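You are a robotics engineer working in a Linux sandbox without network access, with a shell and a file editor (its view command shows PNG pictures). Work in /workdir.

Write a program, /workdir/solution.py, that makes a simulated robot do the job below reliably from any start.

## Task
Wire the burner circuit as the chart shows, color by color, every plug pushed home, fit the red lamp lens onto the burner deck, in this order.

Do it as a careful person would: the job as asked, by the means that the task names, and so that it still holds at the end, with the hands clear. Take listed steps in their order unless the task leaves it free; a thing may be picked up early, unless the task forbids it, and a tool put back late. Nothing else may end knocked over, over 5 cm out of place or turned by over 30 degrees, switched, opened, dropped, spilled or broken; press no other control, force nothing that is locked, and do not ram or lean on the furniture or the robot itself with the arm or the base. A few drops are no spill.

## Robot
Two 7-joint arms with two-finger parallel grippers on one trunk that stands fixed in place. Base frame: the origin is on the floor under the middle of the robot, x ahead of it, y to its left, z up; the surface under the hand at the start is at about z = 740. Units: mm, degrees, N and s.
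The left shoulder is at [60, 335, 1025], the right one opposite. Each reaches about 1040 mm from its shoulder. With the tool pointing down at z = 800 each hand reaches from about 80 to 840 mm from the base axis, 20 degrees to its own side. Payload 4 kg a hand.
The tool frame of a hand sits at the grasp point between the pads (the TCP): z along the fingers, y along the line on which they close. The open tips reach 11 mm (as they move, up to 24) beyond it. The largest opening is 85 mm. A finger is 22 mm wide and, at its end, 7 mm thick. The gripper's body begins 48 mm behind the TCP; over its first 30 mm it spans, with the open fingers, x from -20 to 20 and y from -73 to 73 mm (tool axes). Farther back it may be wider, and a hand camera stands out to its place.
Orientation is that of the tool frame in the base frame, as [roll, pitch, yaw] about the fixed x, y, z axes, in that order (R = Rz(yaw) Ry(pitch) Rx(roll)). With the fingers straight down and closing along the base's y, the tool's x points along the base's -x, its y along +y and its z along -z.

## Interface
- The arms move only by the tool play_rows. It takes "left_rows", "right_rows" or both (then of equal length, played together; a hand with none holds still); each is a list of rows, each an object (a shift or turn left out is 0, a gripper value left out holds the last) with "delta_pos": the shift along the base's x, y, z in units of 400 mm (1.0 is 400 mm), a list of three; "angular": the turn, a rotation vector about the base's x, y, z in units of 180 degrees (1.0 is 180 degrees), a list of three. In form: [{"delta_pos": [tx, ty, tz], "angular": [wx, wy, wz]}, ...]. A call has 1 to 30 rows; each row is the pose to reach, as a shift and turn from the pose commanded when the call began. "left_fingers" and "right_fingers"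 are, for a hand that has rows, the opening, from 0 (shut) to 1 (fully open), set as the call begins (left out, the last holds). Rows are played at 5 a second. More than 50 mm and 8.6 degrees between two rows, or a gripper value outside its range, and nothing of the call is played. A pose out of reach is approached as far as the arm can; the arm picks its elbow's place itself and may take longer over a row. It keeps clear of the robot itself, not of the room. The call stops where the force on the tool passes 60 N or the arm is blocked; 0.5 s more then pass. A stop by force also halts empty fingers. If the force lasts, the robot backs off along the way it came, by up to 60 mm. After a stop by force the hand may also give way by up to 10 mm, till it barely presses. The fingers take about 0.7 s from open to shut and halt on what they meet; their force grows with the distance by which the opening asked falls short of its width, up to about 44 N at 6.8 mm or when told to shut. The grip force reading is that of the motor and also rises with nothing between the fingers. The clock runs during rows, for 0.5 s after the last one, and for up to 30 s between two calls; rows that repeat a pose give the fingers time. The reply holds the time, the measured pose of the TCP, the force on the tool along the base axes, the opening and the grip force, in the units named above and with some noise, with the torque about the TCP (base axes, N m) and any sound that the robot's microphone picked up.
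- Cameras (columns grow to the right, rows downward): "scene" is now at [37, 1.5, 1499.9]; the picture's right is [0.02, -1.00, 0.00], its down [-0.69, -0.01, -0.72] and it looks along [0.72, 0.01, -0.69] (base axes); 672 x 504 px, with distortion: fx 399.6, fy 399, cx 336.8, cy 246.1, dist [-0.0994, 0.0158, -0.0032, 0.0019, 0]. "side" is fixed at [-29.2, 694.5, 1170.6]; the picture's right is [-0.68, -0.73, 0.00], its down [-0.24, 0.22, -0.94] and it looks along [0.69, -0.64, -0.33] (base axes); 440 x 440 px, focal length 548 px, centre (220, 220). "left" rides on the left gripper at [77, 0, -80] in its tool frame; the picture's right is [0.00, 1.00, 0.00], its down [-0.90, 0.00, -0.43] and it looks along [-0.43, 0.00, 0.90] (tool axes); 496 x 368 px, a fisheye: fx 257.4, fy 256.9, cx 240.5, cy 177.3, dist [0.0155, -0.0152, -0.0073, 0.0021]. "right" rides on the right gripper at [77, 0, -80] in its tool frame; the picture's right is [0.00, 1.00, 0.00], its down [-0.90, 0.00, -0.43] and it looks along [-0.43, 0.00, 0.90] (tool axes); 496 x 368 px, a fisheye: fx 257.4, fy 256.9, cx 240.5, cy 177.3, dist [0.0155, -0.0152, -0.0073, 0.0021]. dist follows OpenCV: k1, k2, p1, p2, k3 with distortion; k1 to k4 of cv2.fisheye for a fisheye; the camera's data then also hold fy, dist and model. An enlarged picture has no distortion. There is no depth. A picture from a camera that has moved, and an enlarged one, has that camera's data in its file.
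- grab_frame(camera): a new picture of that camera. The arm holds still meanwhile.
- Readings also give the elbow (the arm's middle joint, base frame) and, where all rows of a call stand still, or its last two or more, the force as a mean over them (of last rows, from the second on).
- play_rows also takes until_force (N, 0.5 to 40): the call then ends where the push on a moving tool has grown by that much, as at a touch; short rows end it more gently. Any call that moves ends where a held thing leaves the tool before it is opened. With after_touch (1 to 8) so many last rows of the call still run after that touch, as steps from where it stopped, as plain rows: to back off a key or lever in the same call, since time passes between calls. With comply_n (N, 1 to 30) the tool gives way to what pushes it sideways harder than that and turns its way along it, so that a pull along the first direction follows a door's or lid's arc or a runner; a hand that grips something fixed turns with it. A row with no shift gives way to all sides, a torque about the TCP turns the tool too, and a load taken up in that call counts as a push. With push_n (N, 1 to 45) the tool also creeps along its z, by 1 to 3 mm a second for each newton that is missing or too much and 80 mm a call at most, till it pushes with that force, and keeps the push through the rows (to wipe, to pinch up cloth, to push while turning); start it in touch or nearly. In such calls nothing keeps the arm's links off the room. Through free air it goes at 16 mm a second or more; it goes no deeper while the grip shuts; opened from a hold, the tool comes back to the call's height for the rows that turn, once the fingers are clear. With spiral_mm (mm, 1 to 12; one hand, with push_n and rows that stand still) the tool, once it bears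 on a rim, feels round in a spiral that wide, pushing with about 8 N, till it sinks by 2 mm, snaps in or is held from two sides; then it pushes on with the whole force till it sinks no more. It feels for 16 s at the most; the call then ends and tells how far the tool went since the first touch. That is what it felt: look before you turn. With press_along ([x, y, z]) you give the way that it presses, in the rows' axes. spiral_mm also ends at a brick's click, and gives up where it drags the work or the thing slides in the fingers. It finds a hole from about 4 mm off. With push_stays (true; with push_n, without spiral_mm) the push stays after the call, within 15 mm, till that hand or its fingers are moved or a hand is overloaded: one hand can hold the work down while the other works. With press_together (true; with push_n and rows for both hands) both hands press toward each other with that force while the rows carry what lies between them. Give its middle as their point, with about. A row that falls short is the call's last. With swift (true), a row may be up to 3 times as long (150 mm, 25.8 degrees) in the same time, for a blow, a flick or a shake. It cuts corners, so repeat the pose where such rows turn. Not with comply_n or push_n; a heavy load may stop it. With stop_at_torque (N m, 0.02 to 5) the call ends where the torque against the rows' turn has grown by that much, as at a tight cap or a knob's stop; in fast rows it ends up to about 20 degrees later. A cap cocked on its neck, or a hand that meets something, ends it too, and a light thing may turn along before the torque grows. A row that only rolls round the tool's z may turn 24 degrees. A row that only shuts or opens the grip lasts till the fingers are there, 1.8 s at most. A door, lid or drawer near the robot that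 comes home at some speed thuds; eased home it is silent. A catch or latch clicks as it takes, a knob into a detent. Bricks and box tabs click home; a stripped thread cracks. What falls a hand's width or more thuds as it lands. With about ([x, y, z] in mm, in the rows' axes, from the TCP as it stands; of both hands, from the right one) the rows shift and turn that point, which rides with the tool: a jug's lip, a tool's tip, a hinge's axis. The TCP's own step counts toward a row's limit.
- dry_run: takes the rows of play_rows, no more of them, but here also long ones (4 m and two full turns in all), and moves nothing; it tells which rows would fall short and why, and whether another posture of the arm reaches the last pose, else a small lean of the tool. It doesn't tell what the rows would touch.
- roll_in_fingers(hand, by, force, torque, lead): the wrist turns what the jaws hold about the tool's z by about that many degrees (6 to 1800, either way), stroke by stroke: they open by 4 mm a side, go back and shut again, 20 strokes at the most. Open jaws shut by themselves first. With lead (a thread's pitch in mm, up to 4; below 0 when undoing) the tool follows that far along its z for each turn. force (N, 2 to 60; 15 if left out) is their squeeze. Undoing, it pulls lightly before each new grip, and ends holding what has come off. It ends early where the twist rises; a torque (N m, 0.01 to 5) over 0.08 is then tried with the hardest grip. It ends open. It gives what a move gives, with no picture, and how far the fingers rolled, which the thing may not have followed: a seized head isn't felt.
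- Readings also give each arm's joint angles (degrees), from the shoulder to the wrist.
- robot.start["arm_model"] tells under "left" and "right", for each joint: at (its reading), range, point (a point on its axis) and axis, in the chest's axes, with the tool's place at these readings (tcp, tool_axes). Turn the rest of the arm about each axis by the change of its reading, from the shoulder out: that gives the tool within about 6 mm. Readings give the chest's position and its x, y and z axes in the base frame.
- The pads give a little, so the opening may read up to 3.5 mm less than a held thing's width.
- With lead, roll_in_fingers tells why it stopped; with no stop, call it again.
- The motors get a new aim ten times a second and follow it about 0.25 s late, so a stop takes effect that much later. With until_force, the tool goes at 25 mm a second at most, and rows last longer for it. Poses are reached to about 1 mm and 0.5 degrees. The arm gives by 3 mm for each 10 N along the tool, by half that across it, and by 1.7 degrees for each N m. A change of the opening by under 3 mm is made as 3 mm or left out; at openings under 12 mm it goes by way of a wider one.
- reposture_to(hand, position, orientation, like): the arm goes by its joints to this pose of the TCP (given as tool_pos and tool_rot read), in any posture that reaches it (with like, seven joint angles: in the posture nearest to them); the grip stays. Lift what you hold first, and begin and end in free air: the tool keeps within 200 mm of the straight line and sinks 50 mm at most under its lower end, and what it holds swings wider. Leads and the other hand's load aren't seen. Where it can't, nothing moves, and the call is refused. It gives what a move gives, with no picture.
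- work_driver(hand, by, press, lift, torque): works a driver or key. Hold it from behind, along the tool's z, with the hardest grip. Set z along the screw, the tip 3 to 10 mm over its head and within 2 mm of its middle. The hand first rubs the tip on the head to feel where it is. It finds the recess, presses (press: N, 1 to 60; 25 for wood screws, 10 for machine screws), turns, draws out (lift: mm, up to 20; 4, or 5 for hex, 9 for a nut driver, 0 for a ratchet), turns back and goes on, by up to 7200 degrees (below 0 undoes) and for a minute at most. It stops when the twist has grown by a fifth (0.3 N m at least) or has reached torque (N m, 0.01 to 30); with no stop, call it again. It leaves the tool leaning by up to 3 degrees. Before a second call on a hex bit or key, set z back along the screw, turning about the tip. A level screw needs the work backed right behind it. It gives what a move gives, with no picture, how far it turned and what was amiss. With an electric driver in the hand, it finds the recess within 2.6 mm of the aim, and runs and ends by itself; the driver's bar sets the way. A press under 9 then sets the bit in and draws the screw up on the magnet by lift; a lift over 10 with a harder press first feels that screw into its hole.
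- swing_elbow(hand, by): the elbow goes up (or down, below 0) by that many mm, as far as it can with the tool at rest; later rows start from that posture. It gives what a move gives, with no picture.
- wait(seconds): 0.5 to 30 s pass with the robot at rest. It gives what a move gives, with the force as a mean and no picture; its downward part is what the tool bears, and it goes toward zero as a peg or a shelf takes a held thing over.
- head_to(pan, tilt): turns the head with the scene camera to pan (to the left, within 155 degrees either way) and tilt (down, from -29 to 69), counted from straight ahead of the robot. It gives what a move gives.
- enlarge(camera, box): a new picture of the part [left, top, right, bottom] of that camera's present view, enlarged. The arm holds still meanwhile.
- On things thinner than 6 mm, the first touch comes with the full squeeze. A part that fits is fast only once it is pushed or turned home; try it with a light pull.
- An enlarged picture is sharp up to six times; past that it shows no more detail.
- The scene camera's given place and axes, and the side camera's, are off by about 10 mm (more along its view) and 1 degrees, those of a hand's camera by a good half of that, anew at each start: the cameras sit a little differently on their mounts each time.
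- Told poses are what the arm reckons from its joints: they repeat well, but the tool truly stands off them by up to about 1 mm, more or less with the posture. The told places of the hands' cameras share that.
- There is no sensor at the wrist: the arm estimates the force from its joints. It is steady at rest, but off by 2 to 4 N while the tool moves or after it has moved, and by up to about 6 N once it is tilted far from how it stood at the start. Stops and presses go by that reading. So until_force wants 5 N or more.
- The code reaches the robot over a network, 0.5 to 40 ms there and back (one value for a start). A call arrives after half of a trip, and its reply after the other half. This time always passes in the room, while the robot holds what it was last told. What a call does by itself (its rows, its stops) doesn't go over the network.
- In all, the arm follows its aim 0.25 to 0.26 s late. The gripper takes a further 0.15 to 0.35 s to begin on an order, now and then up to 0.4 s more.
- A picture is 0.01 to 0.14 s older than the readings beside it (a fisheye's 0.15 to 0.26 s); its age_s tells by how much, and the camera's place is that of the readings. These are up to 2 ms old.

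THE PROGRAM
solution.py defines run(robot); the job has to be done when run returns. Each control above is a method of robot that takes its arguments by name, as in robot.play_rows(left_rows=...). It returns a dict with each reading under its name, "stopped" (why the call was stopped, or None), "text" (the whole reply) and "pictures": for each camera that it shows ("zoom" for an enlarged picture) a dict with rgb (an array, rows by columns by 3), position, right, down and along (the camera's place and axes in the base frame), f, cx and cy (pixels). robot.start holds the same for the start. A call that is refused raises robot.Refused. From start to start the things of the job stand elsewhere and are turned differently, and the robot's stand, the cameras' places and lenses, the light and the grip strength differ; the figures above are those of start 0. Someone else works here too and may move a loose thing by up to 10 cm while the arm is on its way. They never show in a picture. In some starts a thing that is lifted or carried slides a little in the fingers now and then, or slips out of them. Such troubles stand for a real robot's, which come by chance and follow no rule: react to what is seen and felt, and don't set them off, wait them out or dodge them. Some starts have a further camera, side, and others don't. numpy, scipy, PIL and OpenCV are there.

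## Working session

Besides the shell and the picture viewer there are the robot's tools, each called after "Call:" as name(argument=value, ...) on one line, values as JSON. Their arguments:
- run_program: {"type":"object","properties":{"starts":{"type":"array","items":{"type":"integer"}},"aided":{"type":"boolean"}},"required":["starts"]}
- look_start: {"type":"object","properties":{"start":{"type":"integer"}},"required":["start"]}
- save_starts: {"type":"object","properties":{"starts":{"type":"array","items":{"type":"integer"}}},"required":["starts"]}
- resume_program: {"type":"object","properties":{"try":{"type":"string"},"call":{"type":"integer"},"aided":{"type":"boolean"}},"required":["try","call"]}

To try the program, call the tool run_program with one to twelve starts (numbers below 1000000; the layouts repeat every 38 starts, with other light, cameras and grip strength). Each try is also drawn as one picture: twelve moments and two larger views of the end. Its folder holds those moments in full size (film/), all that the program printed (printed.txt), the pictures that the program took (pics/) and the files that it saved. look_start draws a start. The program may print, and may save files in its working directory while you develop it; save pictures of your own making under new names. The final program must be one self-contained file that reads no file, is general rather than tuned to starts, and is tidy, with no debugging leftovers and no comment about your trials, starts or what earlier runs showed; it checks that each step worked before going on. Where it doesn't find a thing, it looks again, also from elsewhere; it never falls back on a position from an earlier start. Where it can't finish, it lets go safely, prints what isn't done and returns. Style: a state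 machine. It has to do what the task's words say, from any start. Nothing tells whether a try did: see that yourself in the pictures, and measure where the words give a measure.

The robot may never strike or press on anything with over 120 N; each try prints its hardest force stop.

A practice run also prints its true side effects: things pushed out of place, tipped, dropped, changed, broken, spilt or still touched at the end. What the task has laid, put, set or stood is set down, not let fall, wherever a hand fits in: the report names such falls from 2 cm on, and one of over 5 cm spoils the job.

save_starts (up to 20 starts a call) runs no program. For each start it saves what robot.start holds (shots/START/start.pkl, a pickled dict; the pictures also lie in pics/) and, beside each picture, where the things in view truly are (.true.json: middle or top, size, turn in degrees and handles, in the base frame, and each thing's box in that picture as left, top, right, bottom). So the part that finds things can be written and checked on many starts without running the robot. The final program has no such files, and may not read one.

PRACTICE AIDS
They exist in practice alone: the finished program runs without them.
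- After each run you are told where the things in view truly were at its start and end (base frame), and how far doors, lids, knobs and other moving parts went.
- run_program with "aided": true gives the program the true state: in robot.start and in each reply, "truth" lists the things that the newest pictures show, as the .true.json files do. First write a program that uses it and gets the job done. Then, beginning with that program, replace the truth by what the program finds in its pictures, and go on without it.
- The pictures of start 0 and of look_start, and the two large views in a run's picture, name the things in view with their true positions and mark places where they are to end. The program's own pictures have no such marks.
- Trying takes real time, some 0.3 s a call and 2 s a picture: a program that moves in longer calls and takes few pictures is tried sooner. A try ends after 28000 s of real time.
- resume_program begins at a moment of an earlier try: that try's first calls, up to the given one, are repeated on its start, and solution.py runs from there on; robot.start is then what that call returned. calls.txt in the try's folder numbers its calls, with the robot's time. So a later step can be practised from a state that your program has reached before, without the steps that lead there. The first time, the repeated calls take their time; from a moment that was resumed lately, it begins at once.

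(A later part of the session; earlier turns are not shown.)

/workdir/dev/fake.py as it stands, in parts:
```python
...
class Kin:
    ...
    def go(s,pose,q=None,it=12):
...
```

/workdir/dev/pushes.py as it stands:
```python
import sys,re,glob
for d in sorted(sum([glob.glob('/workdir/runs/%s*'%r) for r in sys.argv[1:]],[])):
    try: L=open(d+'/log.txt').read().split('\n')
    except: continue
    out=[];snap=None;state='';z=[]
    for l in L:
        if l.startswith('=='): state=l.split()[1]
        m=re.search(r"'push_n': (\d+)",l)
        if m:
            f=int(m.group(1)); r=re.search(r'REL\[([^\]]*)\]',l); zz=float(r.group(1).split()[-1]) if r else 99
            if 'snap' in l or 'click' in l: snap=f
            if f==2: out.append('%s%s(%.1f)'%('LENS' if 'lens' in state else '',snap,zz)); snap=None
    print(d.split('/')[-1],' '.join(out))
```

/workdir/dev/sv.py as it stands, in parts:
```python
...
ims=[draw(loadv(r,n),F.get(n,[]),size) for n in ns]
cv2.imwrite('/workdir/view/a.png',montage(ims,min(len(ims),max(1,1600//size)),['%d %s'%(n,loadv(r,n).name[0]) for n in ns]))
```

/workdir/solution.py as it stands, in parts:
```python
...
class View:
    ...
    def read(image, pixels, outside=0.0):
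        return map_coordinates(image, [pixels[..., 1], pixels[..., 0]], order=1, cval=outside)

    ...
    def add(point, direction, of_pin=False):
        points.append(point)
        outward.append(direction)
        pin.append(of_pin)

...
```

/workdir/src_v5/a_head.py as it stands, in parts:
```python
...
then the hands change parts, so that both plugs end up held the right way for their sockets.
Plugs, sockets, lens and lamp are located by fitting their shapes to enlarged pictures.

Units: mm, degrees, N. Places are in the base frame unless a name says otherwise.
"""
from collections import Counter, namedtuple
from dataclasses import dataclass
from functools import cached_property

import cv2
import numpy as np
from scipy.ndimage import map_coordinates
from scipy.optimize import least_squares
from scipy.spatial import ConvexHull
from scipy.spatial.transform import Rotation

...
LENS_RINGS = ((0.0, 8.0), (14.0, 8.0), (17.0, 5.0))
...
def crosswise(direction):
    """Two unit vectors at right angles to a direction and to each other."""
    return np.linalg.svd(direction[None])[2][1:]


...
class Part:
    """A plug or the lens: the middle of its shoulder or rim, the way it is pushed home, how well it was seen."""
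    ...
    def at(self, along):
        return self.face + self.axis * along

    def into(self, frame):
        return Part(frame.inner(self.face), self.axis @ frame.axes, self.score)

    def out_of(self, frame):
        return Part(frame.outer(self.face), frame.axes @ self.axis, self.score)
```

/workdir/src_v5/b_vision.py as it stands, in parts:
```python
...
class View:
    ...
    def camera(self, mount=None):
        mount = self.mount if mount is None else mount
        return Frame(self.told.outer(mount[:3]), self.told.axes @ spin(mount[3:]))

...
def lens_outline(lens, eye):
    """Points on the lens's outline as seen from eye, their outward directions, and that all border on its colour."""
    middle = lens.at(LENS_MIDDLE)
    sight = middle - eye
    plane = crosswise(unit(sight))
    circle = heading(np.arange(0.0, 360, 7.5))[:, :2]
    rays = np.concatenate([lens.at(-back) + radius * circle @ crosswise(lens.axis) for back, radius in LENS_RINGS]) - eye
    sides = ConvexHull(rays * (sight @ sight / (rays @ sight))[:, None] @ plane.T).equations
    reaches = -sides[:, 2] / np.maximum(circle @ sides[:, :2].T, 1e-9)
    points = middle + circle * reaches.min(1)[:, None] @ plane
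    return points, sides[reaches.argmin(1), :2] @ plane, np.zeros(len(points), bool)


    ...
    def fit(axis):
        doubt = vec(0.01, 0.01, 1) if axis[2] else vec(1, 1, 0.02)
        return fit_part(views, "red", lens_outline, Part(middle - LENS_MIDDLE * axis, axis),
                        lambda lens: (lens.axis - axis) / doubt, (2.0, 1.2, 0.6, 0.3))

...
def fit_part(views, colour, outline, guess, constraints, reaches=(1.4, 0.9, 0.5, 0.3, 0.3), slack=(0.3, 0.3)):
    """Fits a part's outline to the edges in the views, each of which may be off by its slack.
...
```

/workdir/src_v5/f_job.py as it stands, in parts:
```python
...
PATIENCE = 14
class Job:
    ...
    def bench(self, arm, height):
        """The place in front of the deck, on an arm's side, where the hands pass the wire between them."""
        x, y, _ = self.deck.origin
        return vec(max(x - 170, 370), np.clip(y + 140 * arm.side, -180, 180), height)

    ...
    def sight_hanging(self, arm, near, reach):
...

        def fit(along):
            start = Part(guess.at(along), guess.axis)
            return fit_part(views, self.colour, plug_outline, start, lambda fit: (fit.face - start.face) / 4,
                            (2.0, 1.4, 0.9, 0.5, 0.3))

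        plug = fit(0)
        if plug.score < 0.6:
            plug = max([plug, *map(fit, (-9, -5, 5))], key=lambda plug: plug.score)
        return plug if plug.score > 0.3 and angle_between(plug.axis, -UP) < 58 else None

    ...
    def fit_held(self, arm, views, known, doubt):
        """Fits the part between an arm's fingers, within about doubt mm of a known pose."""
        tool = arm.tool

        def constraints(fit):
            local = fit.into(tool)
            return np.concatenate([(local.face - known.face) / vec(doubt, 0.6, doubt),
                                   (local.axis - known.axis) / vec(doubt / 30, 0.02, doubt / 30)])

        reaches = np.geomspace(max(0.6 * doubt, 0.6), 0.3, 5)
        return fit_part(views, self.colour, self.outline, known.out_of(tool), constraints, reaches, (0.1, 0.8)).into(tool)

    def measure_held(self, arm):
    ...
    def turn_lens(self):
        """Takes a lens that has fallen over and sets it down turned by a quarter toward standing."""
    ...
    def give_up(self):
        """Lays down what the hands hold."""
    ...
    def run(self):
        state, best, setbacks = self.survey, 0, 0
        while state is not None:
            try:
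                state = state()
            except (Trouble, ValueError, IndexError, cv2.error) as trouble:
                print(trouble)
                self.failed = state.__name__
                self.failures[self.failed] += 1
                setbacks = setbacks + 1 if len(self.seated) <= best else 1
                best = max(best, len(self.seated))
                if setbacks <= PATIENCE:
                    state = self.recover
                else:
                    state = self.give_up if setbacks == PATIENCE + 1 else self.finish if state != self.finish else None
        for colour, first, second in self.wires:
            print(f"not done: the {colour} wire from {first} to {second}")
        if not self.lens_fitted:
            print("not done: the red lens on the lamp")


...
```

View /workdir/runs/034_start49/film.png

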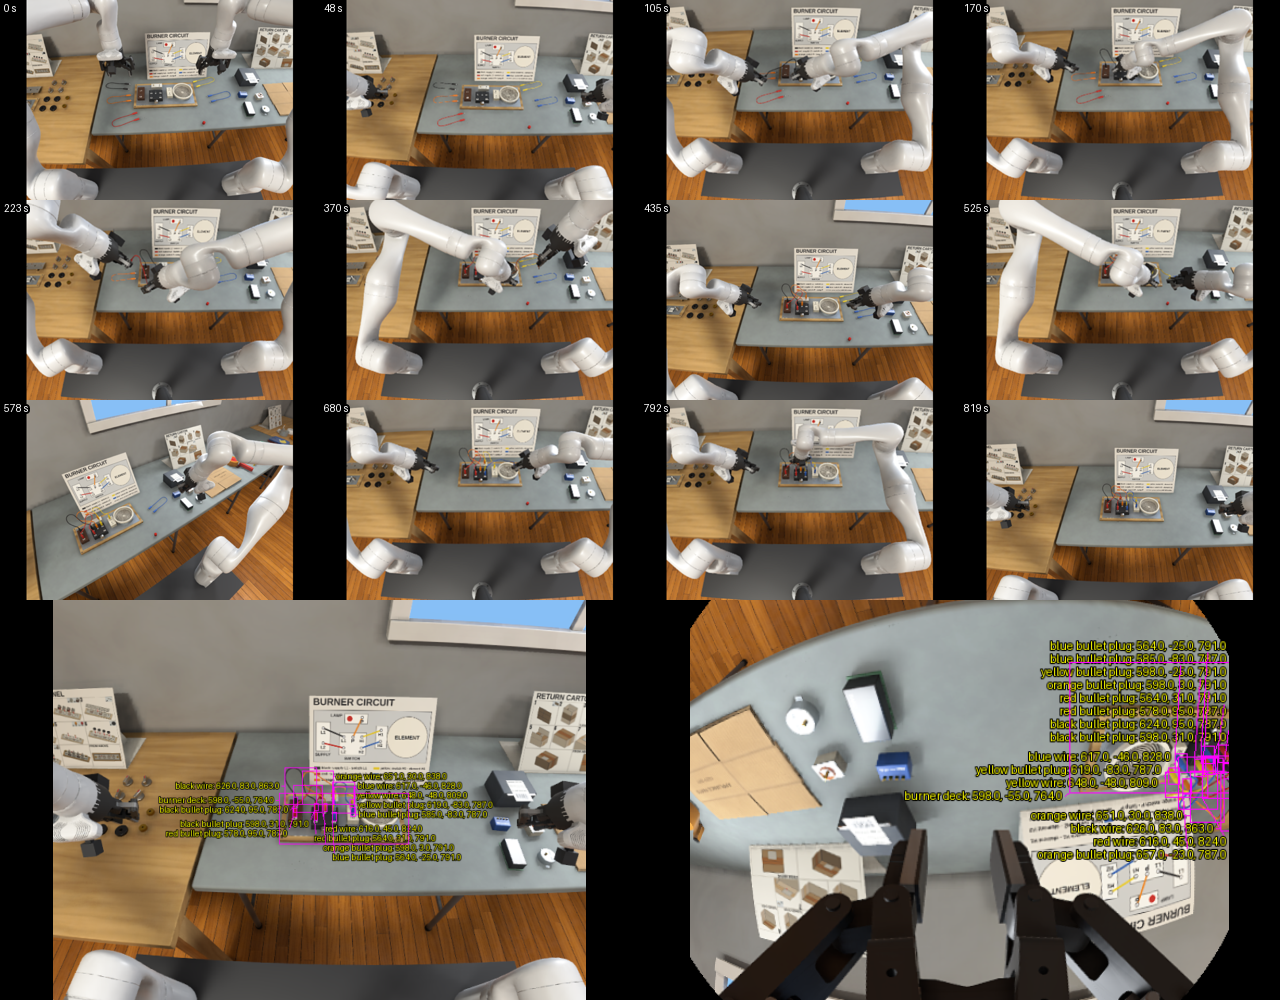

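```bash
cd /workdir && cat > dev/ends.py <<'EOF'
# ends.py RUN : the last three enlarged pictures of each start of a run
import sys, glob, cv2, numpy as np, os
rows = []
for d in sorted(glob.glob(f'/workdir/runs/{sys.argv[1]}_start*')):
    fs = sorted(glob.glob(d + '/pics/*zoom*.png'))[-3:]
    ims = [cv2.resize(cv2.imread(f), (320, 320), interpolation=cv2.INTER_AREA) for f in fs[::2]]
    cv2.putText(ims[0], os.path.basename(d), (4, 18), 0, 0.55, (0, 255, 0), 2)
    rows.append(np.hstack(ims))
while len(rows) % 2: rows.append(rows[0] * 0)
cv2.imwrite('/workdir/view/a.png', np.vstack([np.hstack(rows[i:i + 2]) for i in range(0, len(rows), 2)]))
EOF
ls runs/034_start49 runs/034_start49/pics | tail -12; python dev/ends.py 034; python dev/pushes.py 034 | tail -30
```

```text
624_zoom.json
624_zoom.png
634_zoom.json
634_zoom.png
645_scene.json
645_scene.png
646_zoom.json
646_zoom.png
647_zoom.json
647_zoom.png
648_zoom.json
648_zoom.png
034_start48 28(-3.1) 18(-0.6) 18(-0.4) 18(-0.6) 18(-0.7) 18(-0.3) 28(-0.9) None(2.7) 20(18.8) 28(-0.6) 28(-2.9) LENS28(-1.1)
034_start49 28(-0.7) 18(-0.6) 18(-0.5) 18(-0.1) 18(-1.1) 18(-0.4) 28(-1.1) 28(-1.3) 18(-0.9) 28(-1.3) LENS18(0.5)
034_start50 18(-0.3) 18(0.2) 18(-0.5) 18(-0.4) 18(-0.1) 18(-0.4) 18(-0.2) 18(-0.4) 18(-0.0) 28(-0.8) LENS18(-0.1)
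034_start51 28(-0.5) 28(-0.5) 28(-0.9) 28(-0.9) 18(-0.3) 18(0.7) 18(-0.6) 18(-0.1) 18(-0.3) 18(-0.2) LENS18(0.1)
034_start53 18(-0.2) 18(-0.6) 18(0.1) 28(-0.5) 28(-0.4) 18(-0.4) 28(-1.2) 18(-0.2) 18(-0.1) 18(-0.3) LENS28(-0.6)
034_start54 28(-0.7) 28(-0.3) 28(-0.7) 18(-0.8) 28(-0.8) 18(0.8) 18(-0.1) 18(-0.9) 28(-0.4) 18(-0.7) LENS28(0.6)
034_start60 18(-0.5) 28(-1.6) 28(-1.2) 28(-0.7) 18(-0.7) 28(-0.7) 18(-0.7) 18(-0.1) 18(-0.6) 18(-0.7) LENS28(-0.3)
034_start62 18(-0.2) 28(-0.8) 28(-1.7) 18(-0.3) 18(-0.4) 18(-0.6) 18(-0.6) 28(-0.9) 28(-0.5) 18(-0.5) LENSNone(2.5) LENS32(13.3)
```

View /workdir/view/a.png

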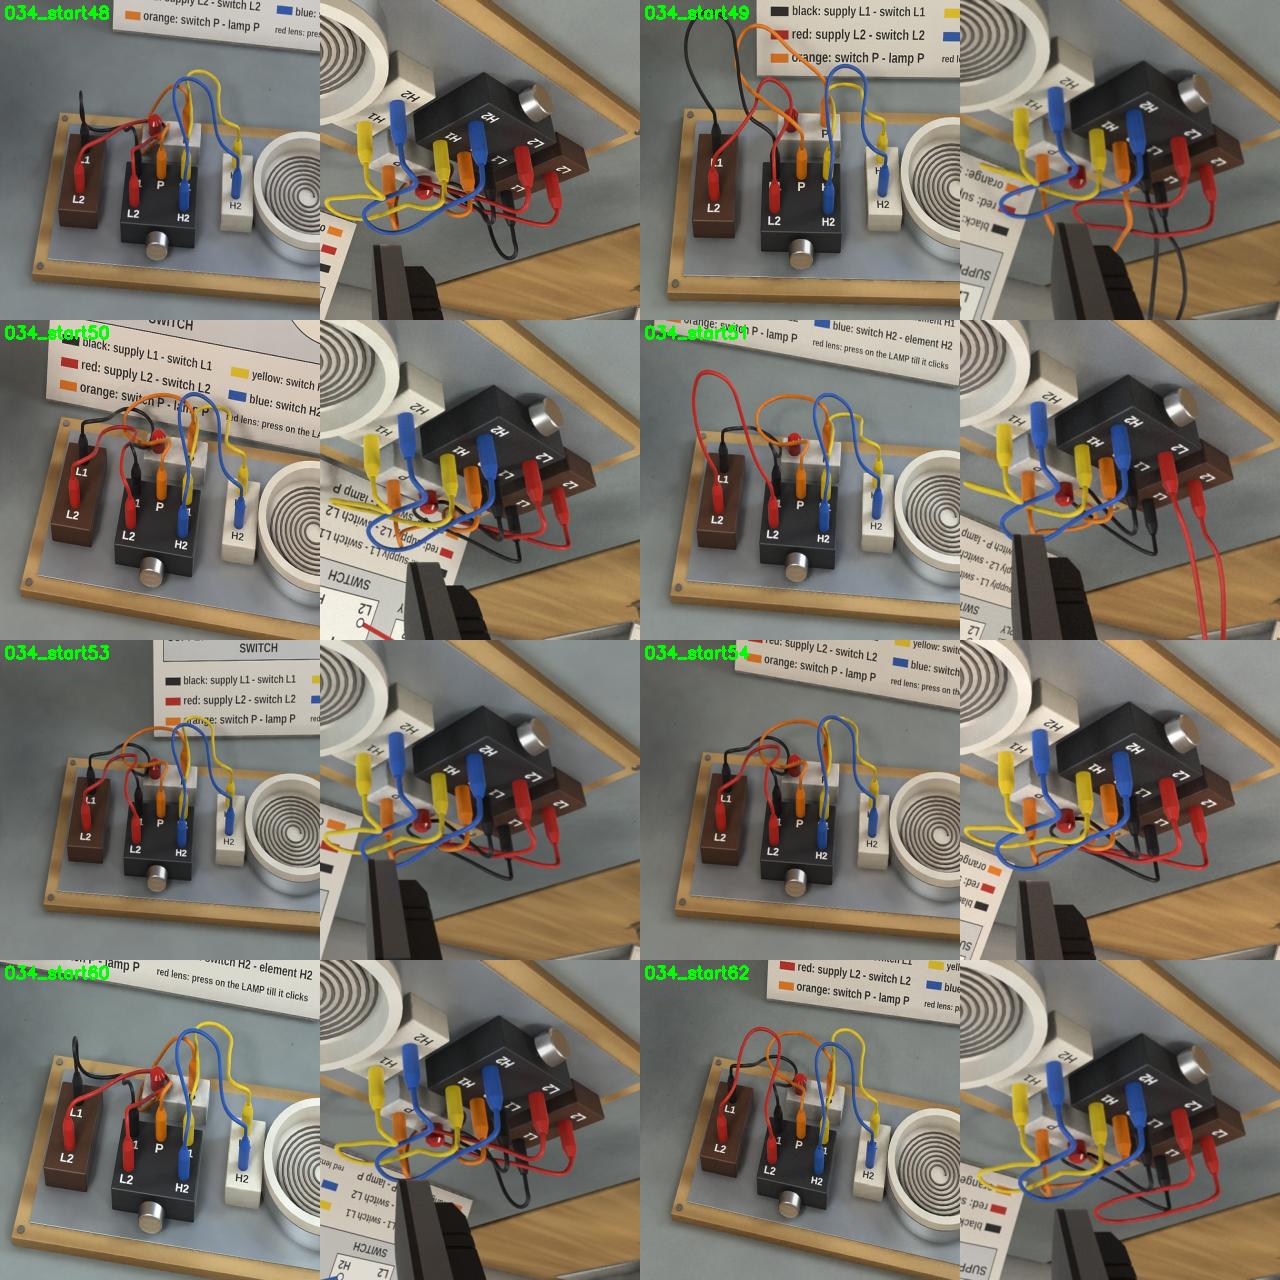

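```bash
cd /workdir && cat src/c_deck.py && ./build.sh final && awk 'length>120{print FILENAME": "FNR": "length}' src/*.py; python -m pyflakes --version; python - <<'EOF'
import ast,re
src=open('/workdir/solution.py').read()
t=ast.parse(src)
names=set()
for n in ast.walk(t):
    if isinstance(n,(ast.FunctionDef,ast.ClassDef)): names.add(n.name)
for n in t.body:
    if isinstance(n,ast.Assign):
        for x in ast.walk(n.targets[0]):
            if isinstance(x,ast.Name): names.add(x.id)
    if isinstance(n,(ast.Import,ast.ImportFrom)):
        for a in n.names: names.add(a.asname or a.name)
for n in ast.walk(t):
    if isinstance(n,ast.Attribute) and isinstance(n.ctx,ast.Store): names.add(n.attr)
print([n for n in names if len(re.findall(r'\b'+n+r'\b',src))<2])
print([n.name for n in ast.walk(t) if isinstance(n,ast.FunctionDef) and not ast.get_docstring(n) and len(n.body)>3])
EOF
```

```text
# ---------------------------------------------------------------- the deck in pictures

def deck_rim(inset, height):
    x, y = DECK_HALF[0] - inset, DECK_HALF[1] - inset
    return np.concatenate([grid((-x, x), np.linspace(-y, y, 14), (height,)),
                           grid(np.linspace(-x, x, 7), (-y, y), (height,))])


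# Colour, weight and probes in the deck's frame: its wooden border, the black switch, the white blocks.
DECK_PROBES = (
    ("wood", 1.0, deck_rim(6, 12)),
    ("wood", -0.6, deck_rim(-16, 0)),
    ("wood", -0.4, deck_rim(30, 14)),
    ("black", 0.6, grid((-48, -17, 8), (22, 44, 72, 94), (42,))),
    ("black", -0.6, np.concatenate([grid((-25, 4, 28), (-40, -18), (38,)), grid((55,), (20, 50, 80), (38,))])),
)


def find_deck(view):
    """The deck's frame as far as one picture from afar tells it, or None."""
    def rate(poses):
        cos, sin = np.cos(np.radians(poses[:, 2:])), np.sin(np.radians(poses[:, 2:]))
        total = 0
        for colour, weight, probes in DECK_PROBES:
            x, y, z = probes.T
            points = np.stack([poses[:, :1] + cos * x - sin * y, poses[:, 1:2] + sin * x + cos * y,
                               TABLE_Z + z + 0 * cos], -1)
            total = total + weight * view.sample(maps[colour], points).mean(1)
        return total

    blur = 3.0 * view.scale(vec(600, 0, TABLE_Z))
    maps = {colour: cv2.GaussianBlur(view.paint(colour), (0, 0), blur) for colour in ("wood", "black")}
    poses = grid(np.arange(380, 780, 9), np.arange(-270, 270, 9), np.arange(-12, 13, 4))
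    best = poses[rate(poses).argmax()]
    poses = best + grid(np.arange(-8, 9, 2), np.arange(-8, 9, 2), np.arange(-3, 3.1, 0.75))
    scores = rate(poses)
    x, y, yaw = poses[scores.argmax()]
    return Frame(vec(x, y, TABLE_Z), turn("z", yaw)) if scores.max() > 0.5 else None


def find_sockets(view, deck, reach, slack):
    """The pixel of each socket that shows clearly.

    All may be off their places in the deck's frame by up to reach together and by slack each.
    """
    density, rim = 4, 12
    radius = np.hypot(*np.meshgrid(*[np.arange(-rim, rim + 1) / density] * 2))
    ring = cv2.GaussianBlur((radius > 2.15).astype(np.float32), (0, 0), 1.3)
    mask = (radius < 2.95).astype(np.float32)
    cells, play = int((reach + slack) * density), int(slack * density)
    steps = np.arange(-cells - rim, cells + rim + 1) / density
    patch = grid(steps, steps, (0,)).reshape(len(steps), len(steps), 3)
    grey = view.rgb.mean(2)
    matches = {}
    for name, local in SOCKETS.items():
        place = deck.outer(local)
        if view.shows(place, 8) and not view.hidden(place[None])[0]:
            flat = view.sample(grey, place + patch).astype(np.float32)
            match = cv2.matchTemplate(flat, ring, cv2.TM_CCOEFF_NORMED, mask=mask)
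            matches[name] = np.nan_to_num(match, posinf=0, neginf=0).clip(0, 1)
    if not matches:
        return {}
    window = np.ones((2 * play + 1,) * 2, np.uint8)
    votes = sum(cv2.dilate(match, window) ** 4 for match in matches.values())
    common = np.unravel_index(cv2.GaussianBlur(votes, (0, 0), play / 2).argmax(), votes.shape)
    low = np.maximum(np.array(common) - play, 1)
    found = {}
    for name, match in matches.items():
        part = match[:-1, :-1][low[0]:common[0] + play + 1, low[1]:common[1] + play + 1]
        if part.size == 0 or part.max() < 0.78:
            continue
        row, column = low + np.unravel_index(part.argmax(), part.shape)
        fine = [np.clip(0.5 * (c - a) / (2 * b - a - c + 1e-6), -1, 1)
                for a, b, c in (match[row - 1:row + 2, column], match[row, column - 1:column + 2])]
        shift = vec(row + fine[0] - cells, column + fine[1] - cells, 0) / density
        found[name] = view.project(deck.outer(SOCKETS[name]) + shift)
    return found


def adjust(sightings, deck, mounts):
    """Fits the deck's frame and the cameras' mounts to the sockets seen.

    The mounts are changed in place. Gives the frame and the usual miss in pixels.
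    """
    names = list(mounts)
    doubt = np.concatenate([vec(10, 10, 15, 1, 1, 1) * (1.0 if name == "scene" else 0.6) for name in names])

    def unpack(x):
        cameras = dict(zip(names, x[4:4 + len(doubt)].reshape(-1, 6)))
        return Frame(x[:3], turn("z", x[3])), cameras, x[4 + len(doubt):].reshape(-1, 3)

    def misses(x):
        frame, cameras, sags = unpack(x)
        return np.concatenate([
            view.project(frame.outer([SOCKETS[name] for name in seen]) + sag, cameras[view.name]) - list(seen.values())
            for (view, seen), sag in zip(sightings, sags)]).ravel()

    def residuals(x):
        miss = misses(x)
        return np.concatenate([np.sign(miss) * np.sqrt(np.log1p(miss ** 2)) / 0.3, [(x[2] - TABLE_Z) / 5],
                               x[4:4 + len(doubt)] / doubt, x[4 + len(doubt):] / 0.5])

    x = np.concatenate([deck.origin, [azimuth_of(deck.axes[:, 0])], *mounts.values(), np.zeros(3 * len(sightings))])
    x = least_squares(lambda x: np.concatenate([misses(x) / 3, residuals(x)[-len(x) + 3:]]), x, max_nfev=8).x
    x = least_squares(residuals, x, max_nfev=15).x
    frame, cameras, _ = unpack(x)
    for name in names:
        mounts[name][:] = cameras[name]
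    return frame, float(np.median(abs(misses(x))))


def socket_shift(view, deck, near):
    """By how much, across the line of sight to near, the sockets show off their places; None if unseen."""
    seen = find_sockets(view, deck, 2.0, 0.8)
    if not seen:
        return None
    places = deck.outer([SOCKETS[name] for name in seen])
    pixels = np.array(list(seen.values()))
    weights = 1 / (1 + np.linalg.norm(places - near, axis=1, keepdims=True) / 40)

    def residuals(shift):
        return np.concatenate([((view.project(places + shift) - pixels) * weights).ravel(), shift / 1.5])

    return least_squares(residuals, np.zeros(3), loss="soft_l1", max_nfev=10).x

src/b_vision.py: 240: 121
src/f_job.py: 516: 122
[]
['__init__', 'rate', 'rate', '__init__', '__init__', 'call', '__init__', 'survey', 'grasp_wire', 'lift_wire', 'insert_plug', 'fit_lens', 'run', 'cost', 'take', 'cost']
python3.13: No module named pyflakes
```

```bash
cd /workdir && sed -n 398,415p runs/034_start62/log.txt | cut -c1-260; echo; awk '/== fit_lens/{f=1} f' runs/034_start62/log.txt | cut -c1-170 | sed -n 14,34p; echo; sed -n 560,575p runs/034_start50/log.txt | cut -c1-260
```

```text
   > fit_part 0.3s [399, 400] [416.  -46.3 909.2] tilt 0.6 az 210 s1.00 err[ 1.  -0.3  0.2] truetilt 0
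   > fit_part 0.3s [401, 402] [ 416.4 -143.5  908.9] tilt 1.7 az 228 s0.91 err[ 0.4  0.5 -0.1] truetilt 2
== insert_plug yellow after #402
  #403 550s play L[509.2  75.1 931.6] F[-1. -2. -2.] w10.4 sw45 R[512.  -81.6 926.2] F[-1.  1. -0.] w10.8 sw62   
  #404 551s play L[538.4  75.7 841.4] F[ 0. -3. -1.] w10.4 sw47 REL[ 0.2  0.3 28.2] R[512.7 -81.5 903.5] F[0. 1. 0.] w10.8 sw62   
   > fit_part 0.2s [405] [548.6  76.2 819.3] tilt 0.2 az 352 s0.66 err[0.6 0.2 0.3] truetilt 0
   > socket_shift 0.0s (405, array([0. , 0. , 0.2]))
  #406 553s play L[539.   74.8 829.3] F[ 0. -2. -1.] w10.4 sw48 REL[ 0.8 -0.3 16.1]   
  #407 555s play L[538.8  74.9 825.4] F[-1. -0.  6.] w10.4 sw48 REL[ 0.6 -0.2 12.2] {'push_n': 7}  
  #408 558s play L[537.9  75.  817.6] F[-0. -2. -1.] w10.4 sw47 REL[-0.1 -0.1  4.4] {'push_n': 9, 'spiral_mm': 3} {'the left tool went since the first touch': '[-0.9, 0.3, -8.0]', 'stopped in row 9 (left hand)': 'it sank and bears again, or is held from two si
  #409 560s play L[537.3  75.1 812.5] F[ 0. -1. 17.] w10.4 sw47 REL[-0.3 -0.1 -0.5] {'push_n': 18} {'heard': 'snap'} 
  #410 563s play L[538.   75.2 812.6] F[ 0. -1.  2.] w10.4 sw47 REL[-0.   0.1 -0.6] {'push_n': 2}  
  #411 565s play L[538.   75.  812.5] F[ 0. -3. -2.] w20.0 sw47 REL[-0.1 -0.1 -0.7]   
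  #412 566s play L[457.   74.7 850.7] F[-0. -3. -1.] w20.0 sw46   
  #413 568s play L[457.2  75.  958. ] F[ 0. -1. -2.] w20.0 sw42   
  #414 570s swin L[457.1  74.8 957.6] F[ 0. -1. -2.] w20.0 sw74 q[  0  61 -99 119  93 102  62]   
  #415 572s play L[419.5 325.6 967.6] F[-0. -2. -1.] w20.0 sw127   
== insert_plug yellow after #415

  #579 793s play R[599.5 114.3 820.8] F[-2. -0.  0.] w15.7 sw63 REL[ 3.9  0.3 13.1]   
  #580 794s play R[595.7 114.2 820.9] F[-0.  1.  0.] w15.7 sw63 REL[ 0.2  0.2 13.2]   
   > fit_part 0.1s [581] [603.2 115.8 799.8] tilt 0.3 az 195 s0.90
  #582 796s play R[595.3 114.2 809.5] F[-1. -0.  6.] w15.7 sw63 REL[-0.1  0.   1.7] {'push_n': 7}  
  #583 799s play R[595.1 114.1 809.3] F[-1. -0. 18.] w15.7 sw62 REL[0.2 0.1 1.7] {'push_n': 18}  
  #584 801s play R[595.  114.2 808.5] F[-1.  0. 28.] w15.7 sw62 REL[0.3 0.4 1. ] {'push_n': 28}  
  #585 803s play R[595.3 114.  810.3] F[1. 2. 2.] w15.7 sw62 REL[-0.1 -0.1  2.5] {'push_n': 2}  
  #586 805s play R[595.1 114.  810.7] F[0. 2. 2.] w22.3 sw62 REL[-0.3 -0.1  2.9]   
  #587 807s play R[602.6 115.7 825.9] F[-1.  1. -1.] w22.3 sw62 REL[ 7.2  1.5 18.1]   
  #588 809s play R[602.6 115.7 825.8] F[-1.  1. -1.] w0.0 sw62 REL[ 7.2  1.5 18. ]   
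  #589 811s play R[602.9 116.3 821.9] F[-2. -0.  7.] w0.0 sw62 REL[ 7.7  2.2 14.2] {'push_n': 7}  
  #590 813s play R[602.2 116.3 821.5] F[-1. -1. 21.] w0.0 sw61 REL[ 7.4  2.5 13.9] {'push_n': 20}  
  #591 816s play R[602.  115.7 820.1] F[-3. -1. 32.] w0.0 sw60 REL[ 7.4  2.  12.6] {'push_n': 32} {'heard': 'snap'} 
  #592 818s play R[602.4 116.  821. ] F[-0.  2.  1.] w0.0 sw60 REL[ 7.2  1.9 13.3] {'push_n': 2}  
  #593 820s play R[602.3 116.  821. ] F[0. 1. 0.] w22.9 sw60 REL[ 7.   1.9 13.3]   
  #594 821s play R[602.7 116.  845.9] F[-1.  1. -1.] w22.9 sw60   
  #595 824s play R[548.4 104.5 963.4] F[-0.  1. -0.] w22.9 sw59   
== check_work  after #595
  #596 825s play L[420.  325.4 969.9] F[ 2. -3.  0.] w20.0 sw122   
  #597 835s repo R[ 420.6 -134.   970. ] F[ 0.  3. -0.] w22.9 sw79 q[ -37   59 -113  131   84   68  113]   
== finish  after #602

  #566 764s play R[649.4 115.3 820.5] F[1. 2. 1.] w16.0 sw73 REL[ 3.6 -0.1 12.1]   
  #567 765s play R[645.7 120.  821.5] F[ 0.  1. -0.] w16.0 sw73 REL[-0.1  4.6 13.1]   
  #568 766s play R[642.  115.3 821.2] F[1. 1. 0.] w16.0 sw72 REL[-3.8 -0.1 12.8]   
  #569 767s play R[646.  110.9 820.9] F[1. 0. 1.] w16.0 sw73 REL[ 0.2 -4.5 12.5]   
  #570 768s play R[649.6 115.6 820.4] F[1. 0. 1.] w16.0 sw72 REL[ 3.8  0.2 12. ]   
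  #571 769s play R[645.9 115.8 820.8] F[1. 1. 1.] w16.0 sw72 REL[ 0.1  0.4 12.4]   
   > fit_part 0.1s [572] [652.6 115.7 798.9] tilt 0.1 az 196 s0.79
  #573 772s play R[645.9 115.9 819.2] F[0. 0. 8.] w16.0 sw72 REL[ 0.3  0.1 10.8] {'push_n': 7}  
  #574 775s play R[646.  113.3 811.1] F[2. 1. 3.] w16.0 sw71 REL[ 0.6 -2.3  2.7] {'push_n': 9, 'spiral_mm': 3} {'the right tool went since the first touc': '[0.1, -2.8, -8.3]', 'stopped in row 9 (right hand)': 'it sank and bears again, or is held from two side
  #575 777s play R[646.1 113.3 808.2] F[ 0.  0. 18.] w16.0 sw70 REL[ 1.1 -2.1 -0.1] {'push_n': 18} {'heard': 'snap'} 
  #576 780s play R[646.5 113.5 808.3] F[1. 2. 1.] w16.0 sw70 REL[ 1.1 -2.  -0.1] {'push_n': 2}  
  #577 781s play R[646.1 113.5 809.7] F[2. 1. 3.] w22.8 sw70 REL[ 0.7 -2.   1.3]   
  #578 783s play R[646.2 113.2 833.2] F[ 2.  1. -0.] w22.8 sw70   
  #579 786s play R[594.1 102.  952.1] F[1. 2. 1.] w22.8 sw68   
== check_work  after #579
  #580 786s play L[468.  324.4 969.9] F[-1.  4. -2.] w20.1 sw95   
```

```bash
cd /workdir && python - <<'EOF'
import re
def sub(path, old, new):
    s = open(path).read(); assert s.count(old) == 1, (path, old, s.count(old)); open(path, 'w').write(s.replace(old, new))
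J='src/f_job.py'
sub('src/a_head.py', '''Plugs, sockets, lens and lamp are located by fitting their shapes to enlarged pictures.

Units''', '''Plugs, sockets, lens and lamp are located by fitting their shapes to enlarged pictures.

The states, all methods of Job, as they follow each other when all goes well:

    survey, calibrate
    for each wire: find_wire, inspect_wire, grasp_wire, lift_wire, catch_plug, change_over, catch_plug,
                   measure_plugs, insert_plug, insert_plug, check_work
    find_lens, inspect_lens, lift_lens, fit_lens, check_work
    finish

A state whose check fails leads to recover, and from there by hang_wire, lay_wire or unplug, if need be,
back into the work. A fallen lens is stood up in turn_lens. Too many setbacks in a row end in give_up.

Units''')
sub('src/b_vision.py', '''    rays = np.concatenate([lens.at(-back) + radius * circle @ crosswise(lens.axis) for back, radius in LENS_RINGS]) - eye
''', '''    ring = circle @ crosswise(lens.axis)
    rays = np.concatenate([lens.at(-back) + radius * ring for back, radius in LENS_RINGS]) - eye
''')
sub(J, '''        return fit_part(views, self.colour, self.outline, known.out_of(tool), constraints, reaches, (0.1, 0.8)).into(tool)
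''', '''        part = fit_part(views, self.colour, self.outline, known.out_of(tool), constraints, reaches, (0.1, 0.8))
        return part.into(tool)
''')
sub(J, '''        def fit(along):
            start = Part(guess.at(along), guess.axis)
            return fit_part(views, self.colour, plug_outline, start, lambda fit: (fit.face - start.face) / 4,
                            (2.0, 1.4, 0.9, 0.5, 0.3))

        plug = fit(0)
        if plug.score < 0.6:
            plug = max([plug, *map(fit, (-9, -5, 5))], key=lambda plug: plug.score)
''', '''        def fit_from(along):
            start = Part(guess.at(along), guess.axis)
            return fit_part(views, self.colour, plug_outline, start, lambda fit: (fit.face - start.face) / 4,
                            (2.0, 1.4, 0.9, 0.5, 0.3))

        plug = fit_from(0)
        if plug.score < 0.6:
            plug = max([plug, *map(fit_from, (-9, -5, 5))], key=lambda fit: fit.score)
''')
for name, doc in dict(
    survey="Finds the deck with the head's camera.",
    find_wire="Looks the table over for the plugs of the next wire.",
    grasp_wire="Shuts the fingers on the lying plug, after a last look from just above it.",
    lift_wire="Lifts the wire till it is off the table and brings it over the bench.",
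    insert_plug="Pushes one of the held plugs into its socket and lets it go.",
    find_lens="Looks the table over for the lens.",
    lift_lens="Takes the standing lens by its wall.",
    fit_lens="Measures the lens in the fingers, brings it over the lamp and presses it on.",
    finish="Opens the hands and takes them clear of the work.").items():
    sub(J, f'    def {name}(self):\n', f'    def {name}(self):\n        """{doc}"""\n')
sub(J, '''                if setbacks <= PATIENCE:
                    state = self.recover
                else:
                    state = self.give_up if setbacks == PATIENCE + 1 else self.finish if state != self.finish else None
''', '''                if setbacks <= PATIENCE:
                    state = self.recover
                else:
                    state = {1: self.give_up, 2: self.finish}.get(setbacks - PATIENCE)
''')
EOF
./build.sh final; awk 'length>120{print FILENAME": "FNR": "length}' solution.py; tail -32 solution.py; cat dev/fk.sh; cat dev/mkfault.py
```

```text
            self.set_down(arm, self.deck.outer((-75, -30, 0)) if self.half_plugged else self.clear_place())
        return self.finish

    def finish(self):
        """Opens the hands and takes them clear of the work."""
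        for arm in self.body.arms:
            self.body.grip(arm, 30)
            self.park(arm)

    def run(self):
        state, best, setbacks = self.survey, 0, 0
        while state is not None:
            try:
                state = state()
            except (Trouble, ValueError, IndexError, cv2.error) as trouble:
                print(trouble)
                self.failed = state.__name__
                self.failures[self.failed] += 1
                setbacks = setbacks + 1 if len(self.seated) <= best else 1
                best = max(best, len(self.seated))
                if setbacks <= PATIENCE:
                    state = self.recover
                else:
                    state = {1: self.give_up, 2: self.finish}.get(setbacks - PATIENCE)
        for colour, first, second in self.wires:
            print(f"not done: the {colour} wire from {first} to {second}")
        if not self.lens_fitted:
            print("not done: the red lens on the lamp")


def run(robot):
    Job(robot).run()
cd /workdir; (python dev/fake.py $1 $(($1+76)) 0 > /tmp/f1.txt &  python dev/fake.py $(($1+76)) $(($1+152)) 60 > /tmp/f2.txt; wait); for f in /tmp/f1.txt /tmp/f2.txt; do grep -v "^[0-9C]" $f | sort | uniq -c; grep "^[0-9C]" $f | sed 's/\.0//g' | cut -c1-200; done
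import sys,pickle
K={}
for a in sys.argv[1:]:
    n,s=a.split(':');d=pickle.load(open('/workdir/shots/%s/start.pkl'%n,'rb'));K[tuple(float(x) for x in list(d['left_tool_pos'])+list(d['right_tool_pos']))]=s
open('/tmp/x.py','w').write(open('/workdir/dev/x_fault.py').read().replace('KKK',repr(K)));print(K)
```

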